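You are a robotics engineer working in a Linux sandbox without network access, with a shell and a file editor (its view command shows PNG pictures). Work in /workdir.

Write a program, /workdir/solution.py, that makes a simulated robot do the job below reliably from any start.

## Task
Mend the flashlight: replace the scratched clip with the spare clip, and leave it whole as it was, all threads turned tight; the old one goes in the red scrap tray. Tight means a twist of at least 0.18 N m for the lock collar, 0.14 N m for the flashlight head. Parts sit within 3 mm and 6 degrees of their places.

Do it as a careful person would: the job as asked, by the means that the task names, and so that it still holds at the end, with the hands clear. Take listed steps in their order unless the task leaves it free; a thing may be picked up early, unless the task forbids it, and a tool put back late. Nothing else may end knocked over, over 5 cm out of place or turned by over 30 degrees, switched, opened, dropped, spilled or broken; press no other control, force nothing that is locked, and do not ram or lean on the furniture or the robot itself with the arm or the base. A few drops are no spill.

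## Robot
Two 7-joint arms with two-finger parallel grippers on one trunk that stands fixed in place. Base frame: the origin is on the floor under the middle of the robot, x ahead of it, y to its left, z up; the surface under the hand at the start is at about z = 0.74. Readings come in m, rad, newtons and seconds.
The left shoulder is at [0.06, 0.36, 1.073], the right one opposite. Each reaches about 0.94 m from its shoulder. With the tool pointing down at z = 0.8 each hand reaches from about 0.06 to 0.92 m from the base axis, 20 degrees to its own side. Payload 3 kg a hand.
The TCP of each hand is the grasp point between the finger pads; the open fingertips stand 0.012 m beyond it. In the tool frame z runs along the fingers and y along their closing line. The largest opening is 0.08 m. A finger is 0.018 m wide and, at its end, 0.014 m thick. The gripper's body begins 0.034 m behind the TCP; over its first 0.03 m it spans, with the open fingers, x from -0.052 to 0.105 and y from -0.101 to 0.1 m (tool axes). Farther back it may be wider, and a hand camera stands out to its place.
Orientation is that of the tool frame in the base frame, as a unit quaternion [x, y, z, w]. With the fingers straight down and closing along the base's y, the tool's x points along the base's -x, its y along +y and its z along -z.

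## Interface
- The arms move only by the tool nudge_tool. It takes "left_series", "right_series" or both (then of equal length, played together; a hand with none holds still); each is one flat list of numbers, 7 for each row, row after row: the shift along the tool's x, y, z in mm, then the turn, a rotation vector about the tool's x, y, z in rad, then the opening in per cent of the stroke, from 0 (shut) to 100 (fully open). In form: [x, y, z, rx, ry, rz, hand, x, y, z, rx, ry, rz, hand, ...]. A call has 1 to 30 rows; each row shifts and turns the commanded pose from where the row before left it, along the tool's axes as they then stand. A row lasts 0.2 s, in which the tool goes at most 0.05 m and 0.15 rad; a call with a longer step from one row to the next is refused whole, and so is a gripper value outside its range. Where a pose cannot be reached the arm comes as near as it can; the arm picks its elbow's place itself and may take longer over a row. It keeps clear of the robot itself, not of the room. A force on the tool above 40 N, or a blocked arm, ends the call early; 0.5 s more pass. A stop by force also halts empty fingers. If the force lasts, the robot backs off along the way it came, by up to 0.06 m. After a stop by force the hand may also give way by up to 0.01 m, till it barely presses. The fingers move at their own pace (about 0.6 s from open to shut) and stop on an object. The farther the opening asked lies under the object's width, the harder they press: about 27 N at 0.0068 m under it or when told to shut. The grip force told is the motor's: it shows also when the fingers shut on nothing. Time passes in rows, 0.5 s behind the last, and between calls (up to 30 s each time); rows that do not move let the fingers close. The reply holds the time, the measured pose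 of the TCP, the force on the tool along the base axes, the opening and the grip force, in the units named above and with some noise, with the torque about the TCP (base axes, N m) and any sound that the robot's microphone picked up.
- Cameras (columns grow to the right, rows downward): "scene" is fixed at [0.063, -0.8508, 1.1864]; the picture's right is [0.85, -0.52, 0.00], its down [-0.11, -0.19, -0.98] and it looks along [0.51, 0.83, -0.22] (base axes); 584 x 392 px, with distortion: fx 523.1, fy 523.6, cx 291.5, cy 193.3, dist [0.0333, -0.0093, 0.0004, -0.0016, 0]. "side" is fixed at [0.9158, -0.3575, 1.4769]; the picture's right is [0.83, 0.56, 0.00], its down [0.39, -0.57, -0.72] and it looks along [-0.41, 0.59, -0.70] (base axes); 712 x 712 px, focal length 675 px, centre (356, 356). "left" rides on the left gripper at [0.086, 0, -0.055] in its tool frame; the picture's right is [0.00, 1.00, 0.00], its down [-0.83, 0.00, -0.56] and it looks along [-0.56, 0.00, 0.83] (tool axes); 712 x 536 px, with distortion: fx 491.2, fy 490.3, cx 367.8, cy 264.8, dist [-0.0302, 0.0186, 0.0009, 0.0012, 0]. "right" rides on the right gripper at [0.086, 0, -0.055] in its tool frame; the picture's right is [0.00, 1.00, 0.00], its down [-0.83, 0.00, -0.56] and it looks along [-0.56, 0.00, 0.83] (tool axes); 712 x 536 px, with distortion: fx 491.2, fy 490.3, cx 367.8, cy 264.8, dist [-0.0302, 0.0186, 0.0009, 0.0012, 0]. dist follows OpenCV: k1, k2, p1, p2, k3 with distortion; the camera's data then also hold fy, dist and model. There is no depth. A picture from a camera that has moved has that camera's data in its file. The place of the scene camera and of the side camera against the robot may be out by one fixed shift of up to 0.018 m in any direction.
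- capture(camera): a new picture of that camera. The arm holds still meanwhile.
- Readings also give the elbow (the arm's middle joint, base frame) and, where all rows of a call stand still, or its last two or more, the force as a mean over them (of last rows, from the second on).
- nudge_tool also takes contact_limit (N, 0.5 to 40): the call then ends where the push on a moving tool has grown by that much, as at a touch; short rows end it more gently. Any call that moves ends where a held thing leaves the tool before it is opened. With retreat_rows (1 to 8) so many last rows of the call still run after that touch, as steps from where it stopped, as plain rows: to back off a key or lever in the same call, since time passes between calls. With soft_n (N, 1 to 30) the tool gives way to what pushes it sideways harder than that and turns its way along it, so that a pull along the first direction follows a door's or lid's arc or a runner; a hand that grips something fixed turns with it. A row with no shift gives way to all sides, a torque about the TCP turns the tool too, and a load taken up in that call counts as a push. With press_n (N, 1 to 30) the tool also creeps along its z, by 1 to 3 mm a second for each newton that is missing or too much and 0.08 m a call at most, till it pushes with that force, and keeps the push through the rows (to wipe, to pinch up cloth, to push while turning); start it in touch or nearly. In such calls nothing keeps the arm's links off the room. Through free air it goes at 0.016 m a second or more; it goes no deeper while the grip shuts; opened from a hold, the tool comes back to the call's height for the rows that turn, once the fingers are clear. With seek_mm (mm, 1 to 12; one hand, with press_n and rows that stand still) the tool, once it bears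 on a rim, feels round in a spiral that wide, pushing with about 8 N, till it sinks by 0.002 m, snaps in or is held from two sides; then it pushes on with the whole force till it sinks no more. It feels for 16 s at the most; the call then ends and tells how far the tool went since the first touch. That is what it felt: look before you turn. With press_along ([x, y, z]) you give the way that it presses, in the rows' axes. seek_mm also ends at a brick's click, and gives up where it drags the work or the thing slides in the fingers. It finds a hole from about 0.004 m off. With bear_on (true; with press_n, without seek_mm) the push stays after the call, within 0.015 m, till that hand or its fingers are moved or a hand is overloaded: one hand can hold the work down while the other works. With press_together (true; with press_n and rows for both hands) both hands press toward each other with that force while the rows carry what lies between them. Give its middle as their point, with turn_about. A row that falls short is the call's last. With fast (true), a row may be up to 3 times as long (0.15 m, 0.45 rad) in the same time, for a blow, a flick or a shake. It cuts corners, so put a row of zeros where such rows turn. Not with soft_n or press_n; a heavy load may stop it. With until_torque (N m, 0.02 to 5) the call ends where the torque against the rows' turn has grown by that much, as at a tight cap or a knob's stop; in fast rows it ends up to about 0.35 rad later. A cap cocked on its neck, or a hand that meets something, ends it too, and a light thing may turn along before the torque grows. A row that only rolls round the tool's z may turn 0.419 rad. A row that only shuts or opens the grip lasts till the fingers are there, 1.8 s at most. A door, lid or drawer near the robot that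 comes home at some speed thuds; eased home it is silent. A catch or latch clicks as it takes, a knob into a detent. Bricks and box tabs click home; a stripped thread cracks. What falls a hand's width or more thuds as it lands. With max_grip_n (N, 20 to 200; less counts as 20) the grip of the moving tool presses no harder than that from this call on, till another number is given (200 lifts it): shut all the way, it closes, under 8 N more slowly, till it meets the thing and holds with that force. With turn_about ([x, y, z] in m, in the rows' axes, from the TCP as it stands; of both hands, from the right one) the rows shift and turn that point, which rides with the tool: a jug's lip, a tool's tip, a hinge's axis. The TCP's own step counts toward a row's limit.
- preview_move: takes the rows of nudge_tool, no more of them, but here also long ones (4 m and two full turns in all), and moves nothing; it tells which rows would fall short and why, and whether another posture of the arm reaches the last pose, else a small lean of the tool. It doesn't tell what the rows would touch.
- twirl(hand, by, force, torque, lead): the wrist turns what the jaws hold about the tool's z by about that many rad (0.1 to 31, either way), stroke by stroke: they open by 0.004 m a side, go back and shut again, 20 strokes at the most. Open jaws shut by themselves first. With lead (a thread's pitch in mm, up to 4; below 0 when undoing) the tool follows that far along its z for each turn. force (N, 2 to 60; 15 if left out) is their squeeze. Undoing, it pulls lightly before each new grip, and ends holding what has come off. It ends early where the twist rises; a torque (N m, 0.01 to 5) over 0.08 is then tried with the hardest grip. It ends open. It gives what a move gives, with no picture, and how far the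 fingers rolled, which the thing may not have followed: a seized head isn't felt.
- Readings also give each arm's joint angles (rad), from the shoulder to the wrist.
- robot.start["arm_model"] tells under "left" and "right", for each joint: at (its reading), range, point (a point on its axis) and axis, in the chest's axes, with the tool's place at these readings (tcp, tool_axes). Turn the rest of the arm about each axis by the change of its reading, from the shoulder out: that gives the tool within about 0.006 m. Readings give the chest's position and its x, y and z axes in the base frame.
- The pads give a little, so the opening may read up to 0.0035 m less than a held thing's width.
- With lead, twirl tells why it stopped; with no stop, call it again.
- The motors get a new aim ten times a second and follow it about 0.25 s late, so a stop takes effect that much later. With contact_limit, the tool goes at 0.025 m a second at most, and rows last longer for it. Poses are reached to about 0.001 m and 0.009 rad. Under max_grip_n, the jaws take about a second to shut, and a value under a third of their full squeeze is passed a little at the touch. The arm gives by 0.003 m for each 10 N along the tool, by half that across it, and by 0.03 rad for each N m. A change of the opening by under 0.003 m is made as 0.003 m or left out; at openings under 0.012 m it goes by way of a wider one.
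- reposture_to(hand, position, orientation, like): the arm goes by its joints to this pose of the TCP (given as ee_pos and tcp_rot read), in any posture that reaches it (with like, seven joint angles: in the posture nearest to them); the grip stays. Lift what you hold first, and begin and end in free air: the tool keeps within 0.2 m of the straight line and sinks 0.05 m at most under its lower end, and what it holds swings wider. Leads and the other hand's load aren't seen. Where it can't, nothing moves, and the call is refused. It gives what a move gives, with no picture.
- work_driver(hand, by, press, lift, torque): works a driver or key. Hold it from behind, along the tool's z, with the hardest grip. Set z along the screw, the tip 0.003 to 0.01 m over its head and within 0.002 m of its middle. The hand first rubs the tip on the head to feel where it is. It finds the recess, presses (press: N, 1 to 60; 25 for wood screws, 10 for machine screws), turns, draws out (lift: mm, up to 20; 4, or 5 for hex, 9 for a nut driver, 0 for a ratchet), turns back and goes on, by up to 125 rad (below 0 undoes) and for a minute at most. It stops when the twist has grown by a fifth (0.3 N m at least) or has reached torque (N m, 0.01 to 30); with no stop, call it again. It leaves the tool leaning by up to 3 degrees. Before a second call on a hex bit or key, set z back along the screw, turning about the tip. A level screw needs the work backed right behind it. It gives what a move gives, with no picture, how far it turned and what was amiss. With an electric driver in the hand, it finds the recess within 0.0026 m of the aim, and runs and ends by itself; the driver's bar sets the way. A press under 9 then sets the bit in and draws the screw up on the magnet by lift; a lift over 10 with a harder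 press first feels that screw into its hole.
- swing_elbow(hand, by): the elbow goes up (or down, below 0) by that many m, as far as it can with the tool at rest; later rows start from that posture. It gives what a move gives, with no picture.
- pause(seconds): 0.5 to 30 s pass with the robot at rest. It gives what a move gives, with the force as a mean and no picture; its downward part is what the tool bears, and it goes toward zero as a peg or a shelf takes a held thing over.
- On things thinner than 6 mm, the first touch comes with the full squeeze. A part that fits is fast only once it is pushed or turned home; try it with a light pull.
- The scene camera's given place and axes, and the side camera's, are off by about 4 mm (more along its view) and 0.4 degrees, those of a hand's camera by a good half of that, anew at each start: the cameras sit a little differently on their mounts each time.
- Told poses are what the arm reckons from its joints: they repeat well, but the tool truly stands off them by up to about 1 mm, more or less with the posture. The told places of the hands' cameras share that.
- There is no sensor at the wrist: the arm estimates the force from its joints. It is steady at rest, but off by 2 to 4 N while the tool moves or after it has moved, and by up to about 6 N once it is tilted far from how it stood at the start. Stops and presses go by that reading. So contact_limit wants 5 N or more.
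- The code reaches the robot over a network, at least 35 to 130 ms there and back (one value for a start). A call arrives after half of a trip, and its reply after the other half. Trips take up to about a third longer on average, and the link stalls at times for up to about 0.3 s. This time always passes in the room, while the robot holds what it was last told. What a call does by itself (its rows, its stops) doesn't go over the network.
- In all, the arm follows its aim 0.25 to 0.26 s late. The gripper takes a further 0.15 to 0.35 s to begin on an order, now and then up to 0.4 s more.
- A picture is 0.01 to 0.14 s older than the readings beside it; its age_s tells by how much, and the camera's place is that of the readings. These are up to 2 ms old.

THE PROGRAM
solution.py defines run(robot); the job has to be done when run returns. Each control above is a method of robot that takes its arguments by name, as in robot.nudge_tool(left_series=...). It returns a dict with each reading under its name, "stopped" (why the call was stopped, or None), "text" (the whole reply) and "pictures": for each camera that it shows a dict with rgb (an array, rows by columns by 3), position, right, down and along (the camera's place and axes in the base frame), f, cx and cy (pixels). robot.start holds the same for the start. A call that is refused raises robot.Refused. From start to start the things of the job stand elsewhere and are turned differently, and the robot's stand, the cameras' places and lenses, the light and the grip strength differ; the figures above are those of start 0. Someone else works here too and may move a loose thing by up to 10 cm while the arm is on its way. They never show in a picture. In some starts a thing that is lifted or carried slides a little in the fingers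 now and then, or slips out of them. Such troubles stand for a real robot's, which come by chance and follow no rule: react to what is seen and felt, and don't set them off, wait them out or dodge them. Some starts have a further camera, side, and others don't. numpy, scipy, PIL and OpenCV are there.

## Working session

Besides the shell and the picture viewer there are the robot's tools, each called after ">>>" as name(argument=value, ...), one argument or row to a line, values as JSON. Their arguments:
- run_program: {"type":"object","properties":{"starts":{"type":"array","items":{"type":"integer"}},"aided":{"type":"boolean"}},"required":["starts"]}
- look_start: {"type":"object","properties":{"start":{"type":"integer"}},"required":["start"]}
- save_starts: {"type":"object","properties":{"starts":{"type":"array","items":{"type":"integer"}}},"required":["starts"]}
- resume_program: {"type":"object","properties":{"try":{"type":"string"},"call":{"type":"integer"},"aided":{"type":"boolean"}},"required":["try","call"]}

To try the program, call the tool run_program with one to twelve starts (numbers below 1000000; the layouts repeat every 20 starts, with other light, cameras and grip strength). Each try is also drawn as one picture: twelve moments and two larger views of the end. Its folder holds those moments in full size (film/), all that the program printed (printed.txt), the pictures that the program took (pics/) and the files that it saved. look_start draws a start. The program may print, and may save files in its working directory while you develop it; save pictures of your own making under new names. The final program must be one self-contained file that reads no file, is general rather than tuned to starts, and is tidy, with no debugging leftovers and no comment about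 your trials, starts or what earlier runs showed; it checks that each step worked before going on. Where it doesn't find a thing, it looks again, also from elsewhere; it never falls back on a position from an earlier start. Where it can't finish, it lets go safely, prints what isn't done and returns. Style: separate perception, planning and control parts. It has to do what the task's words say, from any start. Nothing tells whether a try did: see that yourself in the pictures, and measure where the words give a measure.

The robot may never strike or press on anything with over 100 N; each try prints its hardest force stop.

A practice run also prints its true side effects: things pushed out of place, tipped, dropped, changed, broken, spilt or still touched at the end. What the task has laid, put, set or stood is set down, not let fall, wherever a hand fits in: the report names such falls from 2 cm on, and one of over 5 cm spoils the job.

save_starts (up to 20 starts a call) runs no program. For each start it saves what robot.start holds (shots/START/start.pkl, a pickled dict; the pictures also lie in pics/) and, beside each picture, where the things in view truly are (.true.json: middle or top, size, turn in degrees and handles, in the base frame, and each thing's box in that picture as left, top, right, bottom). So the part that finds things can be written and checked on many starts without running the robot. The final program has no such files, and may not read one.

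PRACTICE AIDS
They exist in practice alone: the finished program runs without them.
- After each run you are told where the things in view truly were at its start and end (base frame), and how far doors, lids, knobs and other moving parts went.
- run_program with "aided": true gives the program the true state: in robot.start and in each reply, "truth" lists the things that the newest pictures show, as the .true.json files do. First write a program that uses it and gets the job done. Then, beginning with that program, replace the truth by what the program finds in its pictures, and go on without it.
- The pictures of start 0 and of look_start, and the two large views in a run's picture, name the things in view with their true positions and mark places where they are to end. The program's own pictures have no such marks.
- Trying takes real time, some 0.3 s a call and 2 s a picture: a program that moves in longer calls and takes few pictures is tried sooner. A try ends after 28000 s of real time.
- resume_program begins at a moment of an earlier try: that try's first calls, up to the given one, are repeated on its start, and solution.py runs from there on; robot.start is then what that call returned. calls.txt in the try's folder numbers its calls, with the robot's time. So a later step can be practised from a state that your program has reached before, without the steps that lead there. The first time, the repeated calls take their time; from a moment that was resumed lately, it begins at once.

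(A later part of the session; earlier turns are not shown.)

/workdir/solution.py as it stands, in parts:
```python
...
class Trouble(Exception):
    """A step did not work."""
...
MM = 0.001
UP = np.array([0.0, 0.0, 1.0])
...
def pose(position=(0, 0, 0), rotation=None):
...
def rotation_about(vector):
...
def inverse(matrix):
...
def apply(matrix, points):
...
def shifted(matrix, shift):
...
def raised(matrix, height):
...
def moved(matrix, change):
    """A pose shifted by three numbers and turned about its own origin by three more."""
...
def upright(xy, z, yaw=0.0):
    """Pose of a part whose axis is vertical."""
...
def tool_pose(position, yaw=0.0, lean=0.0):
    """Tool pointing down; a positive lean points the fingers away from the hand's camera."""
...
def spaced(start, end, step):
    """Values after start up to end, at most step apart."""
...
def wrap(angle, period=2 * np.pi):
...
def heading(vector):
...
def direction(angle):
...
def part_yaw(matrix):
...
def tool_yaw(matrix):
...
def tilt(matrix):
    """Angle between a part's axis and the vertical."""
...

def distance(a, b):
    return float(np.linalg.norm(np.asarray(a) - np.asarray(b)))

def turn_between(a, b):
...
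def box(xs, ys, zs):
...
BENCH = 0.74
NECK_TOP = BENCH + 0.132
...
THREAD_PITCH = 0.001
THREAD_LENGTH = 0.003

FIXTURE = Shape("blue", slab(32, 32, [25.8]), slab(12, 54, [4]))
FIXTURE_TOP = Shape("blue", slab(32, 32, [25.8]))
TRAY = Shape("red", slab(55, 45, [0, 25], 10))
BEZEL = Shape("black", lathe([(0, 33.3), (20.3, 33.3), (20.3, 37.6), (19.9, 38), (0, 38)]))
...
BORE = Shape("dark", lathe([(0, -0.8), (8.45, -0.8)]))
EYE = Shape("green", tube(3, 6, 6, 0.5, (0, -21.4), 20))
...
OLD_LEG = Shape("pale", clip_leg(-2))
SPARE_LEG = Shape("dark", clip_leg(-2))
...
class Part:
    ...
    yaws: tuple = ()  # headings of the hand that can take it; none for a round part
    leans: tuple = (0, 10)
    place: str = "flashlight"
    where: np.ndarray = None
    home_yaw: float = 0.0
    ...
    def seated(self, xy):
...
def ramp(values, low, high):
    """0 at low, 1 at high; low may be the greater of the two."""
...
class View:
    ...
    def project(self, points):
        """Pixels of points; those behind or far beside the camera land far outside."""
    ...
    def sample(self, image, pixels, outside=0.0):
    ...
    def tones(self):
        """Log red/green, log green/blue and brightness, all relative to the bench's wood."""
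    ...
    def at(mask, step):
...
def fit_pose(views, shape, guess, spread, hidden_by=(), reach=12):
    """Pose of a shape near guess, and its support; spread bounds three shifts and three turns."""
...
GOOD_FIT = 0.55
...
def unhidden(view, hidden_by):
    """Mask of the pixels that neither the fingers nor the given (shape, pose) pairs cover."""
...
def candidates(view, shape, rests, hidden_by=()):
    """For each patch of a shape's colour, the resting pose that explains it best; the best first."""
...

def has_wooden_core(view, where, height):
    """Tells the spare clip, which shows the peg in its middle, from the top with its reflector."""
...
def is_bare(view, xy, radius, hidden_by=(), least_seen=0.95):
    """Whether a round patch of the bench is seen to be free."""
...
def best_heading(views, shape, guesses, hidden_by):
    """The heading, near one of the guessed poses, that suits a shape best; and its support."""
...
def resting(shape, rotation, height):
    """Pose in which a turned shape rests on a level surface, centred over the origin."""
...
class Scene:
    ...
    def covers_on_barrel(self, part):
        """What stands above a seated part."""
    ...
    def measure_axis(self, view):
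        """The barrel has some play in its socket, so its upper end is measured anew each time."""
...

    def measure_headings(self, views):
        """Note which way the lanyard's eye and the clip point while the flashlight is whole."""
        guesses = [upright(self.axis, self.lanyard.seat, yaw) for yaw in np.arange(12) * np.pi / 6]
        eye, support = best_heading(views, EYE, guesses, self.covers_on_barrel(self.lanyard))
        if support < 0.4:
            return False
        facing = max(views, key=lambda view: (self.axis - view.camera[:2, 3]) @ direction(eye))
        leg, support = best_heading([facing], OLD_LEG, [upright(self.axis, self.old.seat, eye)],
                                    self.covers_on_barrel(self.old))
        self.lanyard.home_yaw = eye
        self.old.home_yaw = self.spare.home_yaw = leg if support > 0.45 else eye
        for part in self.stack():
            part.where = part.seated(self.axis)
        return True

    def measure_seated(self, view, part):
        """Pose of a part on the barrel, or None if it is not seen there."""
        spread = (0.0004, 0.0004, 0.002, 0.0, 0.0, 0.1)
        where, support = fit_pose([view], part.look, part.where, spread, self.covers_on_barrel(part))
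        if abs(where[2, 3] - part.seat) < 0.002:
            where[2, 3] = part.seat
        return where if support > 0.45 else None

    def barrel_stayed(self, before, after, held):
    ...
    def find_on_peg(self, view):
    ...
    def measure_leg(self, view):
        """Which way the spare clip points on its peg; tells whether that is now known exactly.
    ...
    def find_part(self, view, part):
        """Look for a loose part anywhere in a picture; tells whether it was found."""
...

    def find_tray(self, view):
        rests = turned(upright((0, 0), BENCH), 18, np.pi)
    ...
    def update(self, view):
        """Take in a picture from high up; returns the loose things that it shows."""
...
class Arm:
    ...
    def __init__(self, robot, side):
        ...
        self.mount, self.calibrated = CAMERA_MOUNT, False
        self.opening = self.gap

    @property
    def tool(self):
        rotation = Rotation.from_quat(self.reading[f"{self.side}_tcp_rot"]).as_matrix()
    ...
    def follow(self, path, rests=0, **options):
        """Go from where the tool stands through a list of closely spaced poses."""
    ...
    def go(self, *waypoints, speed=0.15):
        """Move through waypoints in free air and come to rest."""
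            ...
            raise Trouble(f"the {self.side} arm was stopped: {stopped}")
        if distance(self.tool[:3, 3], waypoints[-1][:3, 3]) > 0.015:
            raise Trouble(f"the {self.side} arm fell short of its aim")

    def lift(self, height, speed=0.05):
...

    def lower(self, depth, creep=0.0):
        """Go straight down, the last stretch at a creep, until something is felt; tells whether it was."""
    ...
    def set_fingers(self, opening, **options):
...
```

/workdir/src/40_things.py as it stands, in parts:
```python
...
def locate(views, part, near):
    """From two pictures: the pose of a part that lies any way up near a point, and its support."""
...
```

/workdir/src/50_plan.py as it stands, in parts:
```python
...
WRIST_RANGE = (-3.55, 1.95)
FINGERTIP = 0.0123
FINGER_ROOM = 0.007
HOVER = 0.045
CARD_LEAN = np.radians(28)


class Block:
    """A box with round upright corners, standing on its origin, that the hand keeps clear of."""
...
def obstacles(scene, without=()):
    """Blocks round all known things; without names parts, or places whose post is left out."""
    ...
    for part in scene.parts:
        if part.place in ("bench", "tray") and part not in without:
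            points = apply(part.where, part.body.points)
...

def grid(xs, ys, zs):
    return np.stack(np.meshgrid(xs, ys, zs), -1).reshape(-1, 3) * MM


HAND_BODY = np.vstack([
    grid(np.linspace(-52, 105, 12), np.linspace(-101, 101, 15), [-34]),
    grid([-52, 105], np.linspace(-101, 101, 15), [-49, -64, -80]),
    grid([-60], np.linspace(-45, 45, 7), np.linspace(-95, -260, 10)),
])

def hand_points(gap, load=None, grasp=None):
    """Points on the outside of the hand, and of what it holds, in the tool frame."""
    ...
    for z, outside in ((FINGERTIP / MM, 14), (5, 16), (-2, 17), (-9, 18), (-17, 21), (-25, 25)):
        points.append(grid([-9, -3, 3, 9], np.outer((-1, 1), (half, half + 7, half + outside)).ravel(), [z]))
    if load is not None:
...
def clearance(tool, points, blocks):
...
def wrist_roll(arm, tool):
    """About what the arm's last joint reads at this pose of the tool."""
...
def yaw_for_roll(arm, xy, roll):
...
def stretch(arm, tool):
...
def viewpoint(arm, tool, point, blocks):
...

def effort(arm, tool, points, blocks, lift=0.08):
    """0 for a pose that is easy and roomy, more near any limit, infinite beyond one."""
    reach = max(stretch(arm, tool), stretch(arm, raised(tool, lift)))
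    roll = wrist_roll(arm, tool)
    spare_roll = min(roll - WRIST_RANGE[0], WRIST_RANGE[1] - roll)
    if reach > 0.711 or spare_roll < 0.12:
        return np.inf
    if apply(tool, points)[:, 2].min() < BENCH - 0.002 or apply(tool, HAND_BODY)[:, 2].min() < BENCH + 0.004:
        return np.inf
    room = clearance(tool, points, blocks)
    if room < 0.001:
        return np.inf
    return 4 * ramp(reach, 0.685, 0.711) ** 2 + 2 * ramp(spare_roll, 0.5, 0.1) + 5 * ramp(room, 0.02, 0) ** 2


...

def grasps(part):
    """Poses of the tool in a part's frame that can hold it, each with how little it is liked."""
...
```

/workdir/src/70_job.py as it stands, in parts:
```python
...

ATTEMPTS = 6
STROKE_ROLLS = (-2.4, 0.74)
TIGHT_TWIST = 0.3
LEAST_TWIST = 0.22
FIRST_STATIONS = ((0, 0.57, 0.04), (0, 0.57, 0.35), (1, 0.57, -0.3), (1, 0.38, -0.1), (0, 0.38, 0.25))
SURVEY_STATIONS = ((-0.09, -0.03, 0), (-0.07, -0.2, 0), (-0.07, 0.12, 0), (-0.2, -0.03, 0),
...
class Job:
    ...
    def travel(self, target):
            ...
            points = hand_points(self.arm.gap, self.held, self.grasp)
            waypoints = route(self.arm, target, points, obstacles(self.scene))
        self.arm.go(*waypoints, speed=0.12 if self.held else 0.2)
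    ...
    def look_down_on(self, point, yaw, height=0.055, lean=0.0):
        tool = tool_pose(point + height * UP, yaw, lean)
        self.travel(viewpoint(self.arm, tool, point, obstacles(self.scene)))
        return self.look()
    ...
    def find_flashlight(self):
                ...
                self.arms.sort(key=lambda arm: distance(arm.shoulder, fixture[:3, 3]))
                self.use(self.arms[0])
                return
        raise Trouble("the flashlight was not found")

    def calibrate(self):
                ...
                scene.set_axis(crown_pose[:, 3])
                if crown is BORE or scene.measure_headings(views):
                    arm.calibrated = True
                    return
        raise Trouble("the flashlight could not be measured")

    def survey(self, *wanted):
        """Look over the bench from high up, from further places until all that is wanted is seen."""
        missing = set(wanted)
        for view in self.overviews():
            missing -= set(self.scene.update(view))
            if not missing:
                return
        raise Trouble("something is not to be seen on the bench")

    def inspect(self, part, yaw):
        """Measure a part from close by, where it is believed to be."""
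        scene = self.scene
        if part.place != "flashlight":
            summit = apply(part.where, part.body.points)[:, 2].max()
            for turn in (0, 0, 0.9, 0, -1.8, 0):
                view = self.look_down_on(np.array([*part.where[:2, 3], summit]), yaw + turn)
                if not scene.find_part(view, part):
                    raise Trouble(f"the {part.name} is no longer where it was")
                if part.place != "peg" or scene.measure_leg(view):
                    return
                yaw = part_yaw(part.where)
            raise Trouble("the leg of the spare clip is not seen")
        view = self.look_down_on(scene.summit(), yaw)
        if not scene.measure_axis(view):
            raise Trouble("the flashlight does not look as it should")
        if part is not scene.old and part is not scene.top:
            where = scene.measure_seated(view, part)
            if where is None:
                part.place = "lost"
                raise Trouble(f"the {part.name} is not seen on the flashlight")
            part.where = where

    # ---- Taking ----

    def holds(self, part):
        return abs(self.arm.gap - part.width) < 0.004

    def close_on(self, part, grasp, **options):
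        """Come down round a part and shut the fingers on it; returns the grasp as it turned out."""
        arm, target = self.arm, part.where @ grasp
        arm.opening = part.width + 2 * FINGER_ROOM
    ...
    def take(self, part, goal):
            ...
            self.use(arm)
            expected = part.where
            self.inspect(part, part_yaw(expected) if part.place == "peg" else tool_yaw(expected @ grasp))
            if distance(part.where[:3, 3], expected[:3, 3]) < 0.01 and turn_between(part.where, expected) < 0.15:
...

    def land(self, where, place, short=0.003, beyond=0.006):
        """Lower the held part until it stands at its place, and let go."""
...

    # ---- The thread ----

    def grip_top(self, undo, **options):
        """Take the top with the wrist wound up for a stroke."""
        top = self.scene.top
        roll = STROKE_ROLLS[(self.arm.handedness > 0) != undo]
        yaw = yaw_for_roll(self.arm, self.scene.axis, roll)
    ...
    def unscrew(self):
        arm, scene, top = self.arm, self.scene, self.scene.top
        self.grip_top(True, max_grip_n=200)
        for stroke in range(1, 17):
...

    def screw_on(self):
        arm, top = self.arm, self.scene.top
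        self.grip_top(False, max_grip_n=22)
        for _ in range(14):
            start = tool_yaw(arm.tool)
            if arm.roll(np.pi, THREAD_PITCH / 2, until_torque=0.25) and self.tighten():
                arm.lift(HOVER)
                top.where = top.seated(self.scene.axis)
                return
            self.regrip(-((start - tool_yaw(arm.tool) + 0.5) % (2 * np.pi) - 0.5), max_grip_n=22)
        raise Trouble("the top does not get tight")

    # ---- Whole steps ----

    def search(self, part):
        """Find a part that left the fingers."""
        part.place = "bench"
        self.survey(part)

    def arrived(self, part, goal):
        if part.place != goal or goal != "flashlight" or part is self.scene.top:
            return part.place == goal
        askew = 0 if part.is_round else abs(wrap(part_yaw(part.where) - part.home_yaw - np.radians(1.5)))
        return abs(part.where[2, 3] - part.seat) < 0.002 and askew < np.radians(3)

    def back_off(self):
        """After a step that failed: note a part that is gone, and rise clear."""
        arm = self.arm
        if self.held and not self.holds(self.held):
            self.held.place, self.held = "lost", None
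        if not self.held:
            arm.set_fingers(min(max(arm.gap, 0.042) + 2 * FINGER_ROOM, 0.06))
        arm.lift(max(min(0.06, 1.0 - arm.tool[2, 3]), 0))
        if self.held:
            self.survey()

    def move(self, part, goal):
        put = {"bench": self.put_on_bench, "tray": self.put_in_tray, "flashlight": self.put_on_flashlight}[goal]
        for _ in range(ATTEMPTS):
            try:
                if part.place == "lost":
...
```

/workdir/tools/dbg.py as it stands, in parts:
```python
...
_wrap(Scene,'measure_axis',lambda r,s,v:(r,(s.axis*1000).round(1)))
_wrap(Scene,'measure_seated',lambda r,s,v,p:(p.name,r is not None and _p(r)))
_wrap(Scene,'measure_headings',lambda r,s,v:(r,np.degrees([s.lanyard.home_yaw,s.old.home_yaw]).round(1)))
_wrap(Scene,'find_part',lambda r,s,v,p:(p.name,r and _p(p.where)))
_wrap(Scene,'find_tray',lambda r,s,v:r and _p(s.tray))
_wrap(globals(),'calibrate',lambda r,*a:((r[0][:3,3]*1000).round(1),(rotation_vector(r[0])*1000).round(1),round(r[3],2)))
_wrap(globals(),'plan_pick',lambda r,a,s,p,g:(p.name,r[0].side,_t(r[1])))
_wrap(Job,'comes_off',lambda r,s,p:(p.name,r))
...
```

```bash
cd /workdir/tools; cat > e.py <<'E'
from ed import ed
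ed('10','''def distance(a, b):''','''def lean_of(tool):
    """Angle between the fingers and straight down."""
    return np.pi - tilt(tool)


def distance(a, b):''')
ed('20','''    leans: tuple = (0, 10)
    place: str = "flashlight"
''','''    leans: tuple = (0, 10)
    place: str = "flashlight"  # or peg, bench, tray, hand, lost, or astray: found, but not lying properly
''','''THREAD_LENGTH = 0.003
''','''THREAD_LENGTH = 0.003
THREAD_DRAG = np.radians(2)  # how far tightening the top turns the rings under it
''')
ed('40','''def has_wooden_core(''','''def lies_in_tray(view, tray, hidden_by):
    """Whether something that is not red lies in the tray."""
    pixels = view.project(apply(tray, box(range(-50, 51), range(-40, 41), (14,))).reshape(101, 81, 3))
    seen = view.sample(cv2.erode(unhidden(view, hidden_by), np.ones((7, 7))), pixels) > 0.5
    redness = view.sample(view.tones[0].astype(np.float32), pixels)[seen]
    return seen.any() and np.sum(redness < 0.5 * np.median(redness)) > 200


def has_wooden_core(''')
ed('45',
'''    def measure_headings(self, views):
        """Note which way the lanyard's eye and the clip point while the flashlight is whole."""
        guesses = [upright(self.axis, self.lanyard.seat, yaw) for yaw in np.arange(12) * np.pi / 6]
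        eye, support = best_heading(views, EYE, guesses, self.covers_on_barrel(self.lanyard))
        if support < 0.4:
            return False
        facing = max(views, key=lambda view: (self.axis - view.camera[:2, 3]) @ direction(eye))
        leg, support = best_heading([facing], OLD_LEG, [upright(self.axis, self.old.seat, eye)],
                                    self.covers_on_barrel(self.old))
        self.lanyard.home_yaw = eye
        self.old.home_yaw = self.spare.home_yaw = leg if support > 0.45 else eye
        for part in self.stack():
            part.where = part.seated(self.axis)
        return True

    def measure_seated(self, view, part):
        """Pose of a part on the barrel, or None if it is not seen there."""
        spread = (0.0004, 0.0004, 0.002, 0.0, 0.0, 0.1)
        where, support = fit_pose([view], [part.look], part.where, spread, self.covers_on_barrel(part))
        if abs(where[2, 3] - part.seat) < 0.002:
            where[2, 3] = part.seat
        return where if support > 0.45 else None
''','''    def measure_whole(self, views):
        """From pictures all round the closed flashlight: how high the top is, and where eye and clip point."""
        top, clip = self.top, self.stack()[-1]
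        where, crowned = fit_pose(views, [BEZEL], top.where, (0.002, 0.002, 0.003, 0, 0, 0))
        guesses = [upright(self.axis, self.lanyard.seat, yaw) for yaw in np.arange(12) * np.pi / 6]
        eye, support = best_heading(views, EYE, guesses, self.covers_on_barrel(self.lanyard))
        if crowned < GOOD_FIT or support < 0.4:
            return False
        guess = upright(self.axis, clip.seat, eye) if clip is self.old else clip.where
        facing = max(views, key=lambda view: (self.axis - view.camera[:2, 3]) @ guess[:2, 0])
        leg, support = best_heading([facing], OLD_LEG if clip is self.old else SPARE_LEG, [guess],
                                    self.covers_on_barrel(clip))
        top.where = upright(self.axis, where[2, 3])
        self.lanyard.where = upright(self.axis, self.lanyard.seat, eye)
        clip.where = upright(self.axis, clip.seat, leg) if support > 0.45 else guess
        return True

    def note_homes(self):
        """The parts are to end the way they sit now."""
        self.lanyard.home_yaw = part_yaw(self.lanyard.where)
        self.old.home_yaw = self.spare.home_yaw = part_yaw(self.old.where)
        self.top.where = self.top.seated(self.axis)

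    def measure_seated(self, view, part):
        """Measure the uppermost part on the barrel; tells whether it is seen there."""
        if not self.measure_axis(view):
            return False
        if part is self.top:
            return True
        best, most = None, 0.38
        for turn in (0, 0.22, -0.22, 0.44, -0.44):
            where, support = fit_pose([view], part.details, moved(part.where, (0, 0, 0, 0, 0, turn)),
                                      (0.0004, 0.0004, 0.002, 0, 0, 0.1), self.covers_on_barrel(part))
            if support > most + 0.05:
                best, most = where, support
            if most > 0.7 or part.is_round:
                break
        if best is not None:
            part.where = best if abs(best[2, 3] - part.seat) > 0.002 else upright(best[:, 3], part.seat, part_yaw(best))
        return best is not None
''',
'''    def find_tray(self, view):''','''    def find_on_barrel(self, view, part):
        """Whether a lost part has fallen straight down onto its seat."""
        height = part.seat + (THREAD_LENGTH if part is self.top else 0)
        part.place, part.where = "flashlight", upright(self.axis, height, part_yaw(part.where))
        if not self.measure_seated(view, part):
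            part.place = "lost"
        return part.place == "flashlight"

    def suspects(self, view, part):
        """Points on the bench where something looks like a lost part, any way up; the likeliest first."""
        covers = self.covers() + [(other.body, other.where) for other in self.parts
                                  if other.place in ("bench", "tray", "peg")]
        found = []
        for rotation, shape in part.rests:
            rests = turned(resting(part.body, rotation, BENCH), 18)
            found += [(score, apply(where, shape.points.mean(0)))
                      for where, score in candidates(view, shape, rests, covers)]
        points = []
        for _, point in sorted(found, key=lambda result: -result[0]):
            if distance(point[:2], self.axis) < 0.4 and all(distance(point, other) > 0.04 for other in points):
                points.append(point)
        return points

    def find_fallen(self, views, part, near):
        """Whether two pictures show a lost part near a point."""
        where, support = locate(views, part, near)
        lowest = apply(where, part.body.points)[:, 2].min()
        if support < GOOD_FIT or lowest < BENCH - 0.005:
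            return False
        if tilt(where) < 0.1 and lowest < BENCH + 0.002:
            part.place, part.where = "bench", upright(where[:, 3], BENCH, part_yaw(where))
        else:
            part.place, part.where = "astray", where
        return True

    def find_tray(self, view):''')
ed('50',
'''CARD_LEAN = np.radians(28)
''','''CARD_LEAN = np.radians(28)
MOST_LEAN = np.radians(60)
MOST_LEAN_AT_NECK = np.radians(31)
''',
'''        if part.place in ("bench", "tray") and part not in without:''','''        if part.place in ("bench", "tray", "astray") and part not in without:''',
'''def grid(xs, ys, zs):
    return np.stack(np.meshgrid(xs, ys, zs), -1).reshape(-1, 3) * MM


HAND_BODY = np.vstack([
    grid(np.linspace(-52, 105, 12), np.linspace(-101, 101, 15), [-34]),
    grid([-52, 105], np.linspace(-101, 101, 15), [-49, -64, -80]),
    grid([-60], np.linspace(-45, 45, 7), np.linspace(-95, -260, 10)),
])''','''def surroundings(scene):
    """All that a travelling hand keeps clear of, the bench included."""
    return obstacles(scene) + [Block(upright(scene.axis, BENCH - 0.1), 1.0, 1.0, 0.1)]


HAND_BODY = np.vstack([
    box(np.linspace(-52, 105, 12), np.linspace(-101, 101, 15), [-34]),
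    box([-52, 105], np.linspace(-101, 101, 15), [-49, -64, -80]),
    box([-60], np.linspace(-45, 45, 7), np.linspace(-95, -260, 10)),
])''',
'points.append(grid([-9, -3, 3, 9]','points.append(box([-9, -3, 3, 9]',
'''def effort(arm, tool, points, blocks, lift=0.08):
    """0 for a pose that is easy and roomy, more near any limit, infinite beyond one."""
    reach = max(stretch(arm, tool), stretch(arm, raised(tool, lift)))
    roll = wrist_roll(arm, tool)
    spare_roll = min(roll - WRIST_RANGE[0], WRIST_RANGE[1] - roll)
    if reach > 0.711 or spare_roll < 0.12:
        return np.inf
    if apply(tool, points)[:, 2].min() < BENCH - 0.002 or apply(tool, HAND_BODY)[:, 2].min() < BENCH + 0.004:
        return np.inf
    room = clearance(tool, points, blocks)
    if room < 0.001:
        return np.inf
    return 4 * ramp(reach, 0.685, 0.711) ** 2 + 2 * ramp(spare_roll, 0.5, 0.1) + 5 * ramp(room, 0.02, 0) ** 2
''','''def clears_bench(tool, points):
    """Whether the hand keeps off the bench; its fingertips may just touch."""
    return (lean_of(tool) < MOST_LEAN and apply(tool, HAND_BODY)[:, 2].min() > BENCH + 0.004
            and apply(tool, points)[:, 2].min() > BENCH - 0.002)


def effort(arm, tool, points, blocks):
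    """0 for a pose that is easy and roomy, more near any limit, infinite beyond one."""
    if not clears_bench(tool, points):
        return np.inf
    if any(distance(tool[:2, 3], missed[:2, 3]) < 0.03 and turn_between(tool, missed) < 0.15
           for missed in arm.missed):
        return np.inf
    reach = max(stretch(arm, tool), stretch(arm, raised(tool, 0.08)))
    slant = ramp(lean_of(tool), 0.45, MOST_LEAN)
    roll = wrist_roll(arm, tool)
    spare_roll = min(roll - WRIST_RANGE[0], WRIST_RANGE[1] - roll) - 0.25 * slant
    if reach > 0.711 or spare_roll < 0.12:
        return np.inf
    room = clearance(tool, points, blocks)
    if room < 0.001:
        return np.inf
    return (4 * ramp(reach, 0.685, 0.711) ** 2 + 2 * ramp(spare_roll, 0.5, 0.1)
            + 5 * ramp(room, 0.02, 0) ** 2 + 2 * slant)
''')
s=open('/workdir/src/50_plan.py').read()
s=s[:s.index('def grasps(part):')]+'''def holding_angles(part):
    """Headings and leans of the hand, in a part's frame, that can hold it; each with how little it is liked."""
    yaws = np.radians(range(0, 360, 15) if part.is_round else part.yaws)
    if tilt(part.where) > 0.2:
        if tilt(part.where) < np.pi - 0.2:
            yaws = heading(part.where[2, :3]) + np.array([0, np.pi])
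        return [(yaw, lean, 0.0) for yaw in yaws for lean in np.radians(range(-180, 180, 5))]
    leans = [(lean, 0.05 * abs(lean - part.leans[0])) for lean in part.leans]
    if part.place in ("bench", "astray"):
        leans += [(lean, 4.0) for lean in (20, -20, -35)]
    return [(yaw, np.radians(lean), dislike + (0 if part.is_round else 0.15 * rank))
            for rank, yaw in enumerate(yaws) for lean, dislike in leans]


def grasps(part):
    """Poses of the tool in a part's frame that can hold it, with dislikes."""
    for yaw, lean, dislike in holding_angles(part):
        height = part.tips + FINGERTIP * np.cos(lean) + 0.009 * abs(np.sin(lean))
        grasp = tool_pose((*(-0.004 * np.sin(lean) * direction(yaw)), height), yaw, lean)
        if apply(inverse(grasp), part.body.points)[:, 2].min() > -0.03:
            yield grasp, dislike


def set_downs(part, grasp, level):
    """Poses over the origin in which a held part can be let go on a level surface, with dislikes.

    The hand leans to bring the part as near as it can to the way it should lie.
    """
    wanted = part.rests[0][0][2]
    up = wanted @ grasp[:3, :3]
    points = hand_points(part.width + 2 * FINGER_ROOM)
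    options = []
    for lean in spaced(0, np.arctan2(-up[0], -up[2]), 0.09):
        where = resting(part.body, (tool_pose((0, 0, 0), 0, lean) @ inverse(grasp))[:3, :3], level)
        if clears_bench(where @ grasp, points):
            options.append((where, 16 * np.arccos(min(where[2, :3] @ wanted, 1)) ** 2))
    return sorted(options, key=lambda option: option[1])[:6]


def best_place(arm, scene, part, grasp, goal, options, least=np.inf):
    """Of (pose, dislike) options for a held part, the pose that suits the arm best, and its cost."""
    points = hand_points(part.width + 2 * FINGER_ROOM, part, grasp)
    blocks = obstacles(scene, (part, goal))
    best = None
    for where, dislike in sorted(options, key=lambda option: option[1]):
        if dislike < least:
            cost = dislike + effort(arm, where @ grasp, points, blocks)
            if cost < least:
                best, least = where, cost
    return best, np.inf if best is None else least


def tray_places(scene, part, grasp):
    spots = [(0, 0, 0), (0.012, 0, 0), (-0.012, 0, 0), (0, 0.008, 0), (0, -0.008, 0), (0, 0, 0.015)]
    return [(shifted(rest, (scene.tray @ pose(spot))[:3, 3] - BENCH * UP),
             dislike + 20 * np.hypot(*spot[:2]) + 500 * spot[2])
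            for lying, dislike in set_downs(part, grasp, TRAY_FLOOR) for rest in turned(lying, 24) for spot in spots]


def flashlight_places(scene, part, grasp):
    seat = part.seated(scene.axis)
    if lean_of(grasp) > MOST_LEAN_AT_NECK:
        return []
    if part is scene.top:
        return [(seat @ spin, 0.0) for spin in turned(np.eye(4), 24)]
    return [(moved(seat, (0, 0, 0, 0, 0, THREAD_DRAG)), 0.0)]


def bench_places(scene, part, grasp, taken=()):
    """Free places on the bench, away from everything that the hand still has to get at."""
    others = [other.where[:2, 3] for other in scene.parts if other.place == "bench" and other is not part]
    stations = [thing[:2, 3] for thing in (scene.tray, scene.peg) if thing is not None]
    rests = [(rest, dislike) for lying, dislike in set_downs(part, grasp, BENCH) for rest in turned(lying, 18)]
    options = []
    for radius in (0.11, 0.135, 0.16):
        for angle in np.radians(range(0, 360, 15)):
            xy = scene.axis + radius * direction(angle)
            nearest = min((distance(xy, other) for other in [*others, *taken]), default=1.0)
            if nearest > 0.065 and is_bare(scene.overview, xy, 0.035):
                crowding = 6 * radius + ramp(nearest, 0.1, 0.065)
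                crowding += sum(2 * ramp(distance(xy, station), 0.2, 0.1) for station in stations)
                options += [(shifted(rest, (*xy, 0)), dislike + crowding) for rest, dislike in rests]
    return options


PLACES = {"tray": tray_places, "flashlight": flashlight_places, "bench": bench_places}


def plan_pick(arms, scene, part, goal):
    """The arm and the grasp that suit both where a part lies and where it is to go.

    If no grasp takes it straight to its goal, it goes by way of the bench.
    """
    points = hand_points(part.width + 2 * FINGER_ROOM)
    blocks = obstacles(scene, (part, part.place))
    options = []
    for grasp, dislike in grasps(part):
        tool = part.where @ grasp
        for rank, arm in enumerate(arms):
            swing = abs(wrist_roll(arm, tool) - wrist_roll(arm, arm.tool))
            options.append((1.5 * rank + dislike + 0.1 * swing + effort(arm, tool, points, blocks), arm, grasp))
    options.sort(key=lambda option: option[0])
    best, least = None, np.inf
    for stop in (goal, "bench"):
        for cost, arm, grasp in options:
            if cost >= least:
                break
            if stop == "bench":
                cost += min((dislike for _, dislike in set_downs(part, grasp, BENCH)), default=np.inf)
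            else:
                cost += best_place(arm, scene, part, grasp, stop, PLACES[stop](scene, part, grasp), least - cost)[1]
            if cost < least:
                best, least = (arm, grasp), cost
        if best is not None:
            return best
    raise Trouble(f"no hand can take the {part.name}")
'''
open('/workdir/src/50_plan.py','w').write(s)
ed('60','''        self.opening = self.gap

''','''        self.opening = self.gap
        self.missed = []  # poses that turned out to be beyond the arm

''','''        if distance(self.tool[:3, 3], waypoints[-1][:3, 3]) > 0.015:
''','''        if distance(self.tool[:3, 3], waypoints[-1][:3, 3]) > 0.015 or turn_between(self.tool, waypoints[-1]) > 0.15:
            self.missed.append(waypoints[-1])
''','''    def lower(self''','''    def retreat(self):
        """Rise a little, as far as the arm gets."""
        self.follow([raised(self.tool, height) for height in spaced(0, 0.06, 0.01)], rests=2)

    def lower(self''')
E
python3 e.py; python3 - <<'E'
s=open('/workdir/src/70_job.py').read()
def cut(a,b,new):
    global s
    i=s.index(a); j=s.index(b,i) if b else len(s); s=s[:i]+new+s[j:]
def rep(a,b):
    global s
    assert s.count(a)==1,(s.count(a),a); s=s.replace(a,b)
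rep('ATTEMPTS = 6\n','''MOST_TROUBLES = 8
MOST_ACTIONS = 24
''')
rep('''FIRST_STATIONS =''','''NECK_AIMS = ((0, 0), (0.0012, 0), (-0.0012, 0), (0, 0.001), (0, -0.001))
FIRST_STATIONS =''')
rep('waypoints = route(self.arm, target, points, obstacles(self.scene))','waypoints = route(self.arm, target, points, surroundings(self.scene))')
rep('viewpoint(self.arm, tool, point, obstacles(self.scene))','viewpoint(self.arm, tool, point, surroundings(self.scene))')
rep('''                if crown is BORE or scene.measure_headings(views):
                    arm.calibrated = True
                    return
''','''                arm.calibrated = any(other.calibrated for other in self.arms)
                if not arm.calibrated and scene.measure_whole(views):
                    scene.note_homes()
                    arm.calibrated = True
                if arm.calibrated:
                    return
''')
cut('    def survey(self','    # ---- Taking','''    def survey(self, *wanted):
        """Look over the bench from high up, from further places until all that is wanted is seen."""
        missing = set(wanted)
        for view in self.overviews():
            missing -= set(self.scene.update(view))
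            if not missing:
                return
        for part in missing - {TRAY}:
            self.lose(part)
        raise Trouble("the tray is not seen")

    def lose(self, part):
        part.place = "lost"
        raise Trouble(f"the {part.name} is not seen where it should be")

    def inspect(self, part, yaw):
        """Measure a part from close by, where it is believed to be."""
        scene = self.scene
        if part.place == "flashlight":
            if not scene.measure_seated(self.look_down_on(scene.summit(), yaw), part):
                self.lose(part)
            return
        summit = apply(part.where, part.body.points)[:, 2].max()
        for turn in (0, 0, 0.9, 0, -1.8, 0):
            view = self.look_down_on(np.array([*part.where[:2, 3], summit]), yaw + turn)
            if not scene.find_part(view, part):
                self.lose(part)
            if part.place != "peg" or scene.measure_leg(view):
                return
            yaw = part_yaw(part.where)
        raise Trouble("the leg of the spare clip is not seen")

    def look_closely(self, part, point):
        """Whether a lost part lies near a point; seen from two sides, where the barrel is not in the way."""
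        reachable = [arm for arm in (self.arm, *self.arms) if distance(arm.shoulder[:2], point[:2]) < 0.86]
        if not reachable:
            return False
        self.use(reachable[0])
        roll = wrist_roll(self.arm, tool_pose(point, heading(self.scene.axis - point[:2])))
        yaws = [yaw_for_roll(self.arm, point, np.clip(roll, -2.2, 0.6) + turn) for turn in (-0.75, 0.75)]
        return self.scene.find_fallen([self.look_down_on(point, yaw, 0.075) for yaw in yaws], part, point)

    def search(self, part):
        """Find a lost part: on the barrel, on the peg, or wherever the bench shows something like it."""
        scene = self.scene
        neck = np.r_[scene.axis, NECK_TOP]
        if scene.find_on_barrel(self.look_down_on(neck, part.home_yaw, 0.08), part):
            return
        tried = []
        for view in self.overviews():
            scene.update(view)
            if part is scene.spare and scene.find_on_peg(view):
                part.place = "peg"
                return
            for point in [*scene.suspects(view, part)[:3], neck]:
                if all(distance(point, other) > 0.015 for other in tried):
                    tried.append(point)
                    if self.look_closely(part, point):
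                        return
        raise Trouble(f"the {part.name} is nowhere to be seen")

''')
rep('''            expected = part.where
            self.inspect(''','''            if part.place == "astray":
                break
            expected = part.where
            self.inspect(''')
cut('    def land(self','    # ---- The thread','''    def set_down(self, where, short):
        """Lower the held part toward its place; tells whether it got there, or no more than short above."""
        arm, part, target = self.arm, self.held, where @ self.grasp
        touched = arm.lower(arm.tool[2, 3] - target[2, 3] + 0.006, creep=0.012)
        if not self.holds(part):
            raise Trouble(f"the {part.name} slipped out")
        if not touched and tilt(where) < 0.1:
            raise Trouble(f"nothing bears the {part.name}")
        return arm.tool[2, 3] - target[2, 3] < short

    def let_go(self, place):
        arm, part = self.arm, self.held
        part.where, part.place = arm.tool @ inverse(self.grasp), place
        self.held = None
        arm.set_fingers(arm.gap + 2 * FINGER_ROOM)
        arm.lift(HOVER, speed=0.08)

    def choose_place(self, goal, options):
        where, _ = best_place(self.arm, self.scene, self.held, self.grasp, goal, options)
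        if where is None:
            raise Trouble(f"the hand finds no way to put the {self.held.name} on the {goal}")
        return where

    def hover_over(self, where, height):
        """Carry the held part over a place; returns a picture from there, or None if the part shifted."""
        grasp = self.grasp
        self.travel(raised(where @ grasp, height))
        view = self.check_load()
        return view if turn_between(grasp, self.grasp) < 0.08 else None

    def put_on_bench(self, part):
        """A part that cannot be set down level will topple, and has to be looked for afterwards."""
        taken = []
        for _ in range(5):
            where = self.choose_place("bench", bench_places(self.scene, part, self.grasp, taken))
            view = self.hover_over(where, 0.06)
            if view is None:
                continue
            if is_bare(view, where[:2, 3], 0.028, self.scene.covers(), least_seen=0.3):
                self.travel(raised(where @ self.grasp, 0.04))
                if not self.set_down(where, short=0.006):
                    raise Trouble(f"the {part.name} met something above the bench")
                return self.let_go("bench" if tilt(where) < 0.1 else "lost")
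            taken.append(where[:2, 3])
        raise Trouble("there is no free place on the bench")

    def put_in_tray(self, part):
        scene = self.scene
        for _ in range(5):
            expected = scene.tray
            where = self.choose_place("tray", tray_places(scene, part, self.grasp))
            view = self.hover_over(where, 0.09)
            if view is None:
                continue
            if not scene.find_tray(view):
                self.survey(TRAY)
            elif distance(scene.tray[:2, 3], expected[:2, 3]) < 0.004:
                self.travel(raised(where @ self.grasp, 0.05))
                if not self.set_down(where, short=0.012):
                    raise Trouble(f"the {part.name} met something above the tray's floor")
                self.let_go("tray")
                return self.check_tray()
        raise Trouble("the tray keeps changing its place")

    def check_tray(self):
        scene = self.scene
        for view in self.overviews():
            if TRAY in scene.update(view) and lies_in_tray(view, scene.tray, scene.covers()):
                return
        self.lose(scene.old)

    def put_on_flashlight(self, part):
        arm, scene = self.arm, self.scene
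        where = self.choose_place("flashlight", flashlight_places(scene, part, self.grasp))
        hover = raised(where @ self.grasp, NECK_TOP - part.seat + 0.065)
        aside = -0.025 * np.sign(hover[:3, 1] @ (hover[:3, 3] - arm.shoulder)) * hover[:3, 1]
        self.travel(shifted(hover, aside))
        if not scene.measure_axis(self.check_load()):
            raise Trouble("the neck of the barrel is not seen")
        where[:2, 3] = scene.axis
        self.thread_on(part, self.choose_place("flashlight", [(where, 0.0)]))
        yaw = tool_yaw(arm.tool)
        self.let_go("flashlight")
        self.inspect(part, yaw)

    def thread_on(self, part, seat):
        """Lower the held part over the neck; where it catches on the rim, aim a little to the side."""
        arm, over = self.arm, raised(seat, NECK_TOP - part.seat)
        arm.go(raised(over @ self.grasp, 0.065), raised(over @ self.grasp, 0.03), speed=0.08)
        if arm.lower(0.021):
            raise Trouble(f"the {part.name} met something above the neck")
        for offset in NECK_AIMS:
            self.check_load()
            aim = shifted(over @ self.grasp, rotation_about(tool_yaw(arm.tool) * UP) @ (*offset, 0))
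            for height in (0.0055, 0.0025):
                arm.go(raised(aim, height))
            if self.set_down(raised(seat, THREAD_LENGTH if part is self.scene.top else 0), short=0.0025):
                return
            arm.lift(aim[2, 3] + 0.009 - arm.tool[2, 3])
        raise Trouble(f"the {part.name} does not go over the neck")

''')
rep('''        top = self.scene.top
        roll = STROKE''','''        top = self.scene.top
        roll = STROKE''')
rep('''        arm, scene, top = self.arm, self.scene, self.scene.top
        self.grip_top(True''','''        self.use(self.arms[0])
        arm, scene, top = self.arm, self.scene, self.scene.top
        self.grip_top(True''')
cut('    def screw_on(self',None,'''    def screw_on(self):
        self.use(self.arms[0])
        arm, top = self.arm, self.scene.top
        self.grip_top(False, max_grip_n=22)
        for _ in range(14):
            start = tool_yaw(arm.tool)
            if arm.roll(np.pi, THREAD_PITCH / 2, until_torque=0.25) and self.tighten():
                arm.lift(HOVER)
                top.where = top.seated(self.scene.axis)
                return
            self.regrip(-((start - tool_yaw(arm.tool) + 0.5) % (2 * np.pi) - 0.5), max_grip_n=22)
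        raise Trouble("the top does not get tight")

    # ---- Whole steps ----

    def arrived(self, part, goal):
        if part.place != goal or goal != "flashlight" or part is self.scene.top:
            return part.place == goal
        askew = 0 if part.is_round else abs(wrap(part_yaw(part.where) - part.home_yaw - THREAD_DRAG))
        return abs(part.where[2, 3] - part.seat) < 0.002 and askew < np.radians(2.5)

    def back_off(self):
        """After a step that failed: note a part that is gone, and rise clear."""
        arm = self.arm
        if self.held and not self.holds(self.held):
            self.held.where = arm.tool @ inverse(self.grasp)
            self.held.place, self.held = "lost", None
        if not self.held:
            arm.set_fingers(min(max(arm.gap, 0.042) + 2 * FINGER_ROOM, 0.06))
        if arm.tool[2, 3] < 1.0:
            arm.retreat()

    def put(self, part, goal):
        """Put the held part at its goal or, if this grasp does not allow that, on the bench."""
        scene = self.scene
        where, _ = best_place(self.arm, scene, part, self.grasp, goal, PLACES[goal](scene, part, self.grasp))
        if where is None or goal == "bench":
            self.put_on_bench(part)
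        elif goal == "tray":
            self.put_in_tray(part)
        else:
            self.put_on_flashlight(part)

    def move(self, part, goal):
        """Do whatever brings a part nearer to its goal, until it is there."""
        troubles, troubled = 0, False
        for _ in range(MOST_ACTIONS):
            if self.arrived(part, goal):
                return
            try:
                if part.place == "lost":
                    self.search(part)
                elif part.place != "hand":
                    self.take(part, goal)
                else:
                    if troubled:
                        self.survey()
                    self.put(part, goal)
                troubled = False
            except Trouble as trouble:
                troubles, troubled = troubles + 1, True
                if troubles == MOST_TROUBLES:
                    raise
                print(f"Trying again: {trouble}.")
                self.back_off()
                if part.place == "astray":
                    part.place = "lost"
        raise Trouble(f"the {part.name} could not be put on the {goal}")

    def misplaced(self):
        """Measure the closed flashlight; returns the parts that do not sit as they did at first."""
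        scene = self.scene
        if not any(scene.measure_whole(self.look_round(rise)) for rise in (0.0, 0.02, 0.04)):
            raise Trouble("the flashlight does not look as it should")
        parts = [part for part in (scene.spare, scene.lanyard)
                 if abs(wrap(part_yaw(part.where) - part.home_yaw)) > np.radians(4.5)]
        return parts + ([scene.top] if scene.top.where[2, 3] > scene.top.seat + 0.0015 else [])

    def close_up(self):
        """Screw the top on and check the whole; take it apart again as far down as anything is amiss."""
        scene = self.scene
        stack = [scene.spare, scene.grip, scene.lanyard, scene.top]
        for _ in range(4):
            try:
                self.screw_on()
                faulty = self.misplaced()
            except Trouble as trouble:
                print(f"Trying again: {trouble}.")
                self.back_off()
                faulty = [scene.top]
            if not faulty:
                return
            lowest = stack.index(faulty[0])
            for part in reversed(stack[min(lowest + 1, 3):]):
                self.move(part, "bench")
            for part in stack[lowest:]:
                self.move(part, "flashlight")
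        raise Trouble("the flashlight does not close as it should")

    def give_up(self):
        """Set down whatever is held, and take the hand away."""
        self.back_off()
        try:
            if self.held:
                self.put_on_bench(self.held)
            self.stand_aside()
        except Trouble:
            if self.held:
                self.arm.lower(self.arm.tool[2, 3] - BENCH)
                self.held = None
            self.back_off()

    def steps(self):
        scene = self.scene
        return [
            ("find the flashlight", self.find_flashlight),
            ("take off the top", lambda: self.move(scene.top, "bench")),
            ("take off the lanyard ring", lambda: self.move(scene.lanyard, "bench")),
            ("take off the grip ring", lambda: self.move(scene.grip, "bench")),
            ("lay the scratched clip in the tray", lambda: self.move(scene.old, "tray")),
            ("fit the spare clip", lambda: self.move(scene.spare, "flashlight")),
            ("put back the grip ring", lambda: self.move(scene.grip, "flashlight")),
            ("put back the lanyard ring", lambda: self.move(scene.lanyard, "flashlight")),
            ("put back the top", lambda: self.move(scene.top, "flashlight")),
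            ("screw the top tight", self.close_up),
            ("see that the scratched clip is still in the tray", self.check_tray),
        ]


def run(robot):
    job = Job(robot)
    steps = job.steps()
    for index, (_, step) in enumerate(steps):
        try:
            step()
        except (Trouble, robot.Refused) as trouble:
            job.give_up()
            print(f"Stopped: {trouble}. Not done: {'; '.join(name for name, _ in steps[index:])}.")
            return
    print("The flashlight is mended.")
''')
open('/workdir/src/70_job.py','w').write(s)
E
python3 - <<'E'
s=open('/workdir/tools/dbg.py').read()
s=s.replace("(p.name,r is not None and _p(r))","(p.name,r and _p(p.where))")
s=s.replace("_wrap(Scene,'measure_headings',lambda r,s,v:(r,np.degrees([s.lanyard.home_yaw,s.old.home_yaw]).round(1)))","_wrap(Scene,'measure_whole',lambda r,s,v:(r,[_p(p.where) for p in s.stack() if p is not s.grip]))\n_wrap(Scene,'suspects',lambda r,s,v,p:(p.name,[(x*1000).round() for x in r],_T.get('flashlight head' if p is s.top else p.name)))\n_wrap(globals(),'locate',lambda r,v,p,n:(p.name,_p(r[0]),round(r[1],2)))\n_wrap(globals(),'lies_in_tray',lambda r,*a:r)\n_wrap(Job,'choose_place',lambda r,s,g,o:(g,_p(r),'tool',_t(r@s.grasp)))")
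s=s.replace("(p.name,r[0].side,_t(r[1]))","(p.name,r[0].side,_t(r[1]),'world',_t(p.where@r[1]))")
open('/workdir/tools/dbg.py','w').write(s)
E
cd /workdir; tools/build.sh tools/dbg.py; python3 -m pyflakes solution.py 2>&1 | head
```

```text
1915 solution.py
python3.13: No module named pyflakes
```

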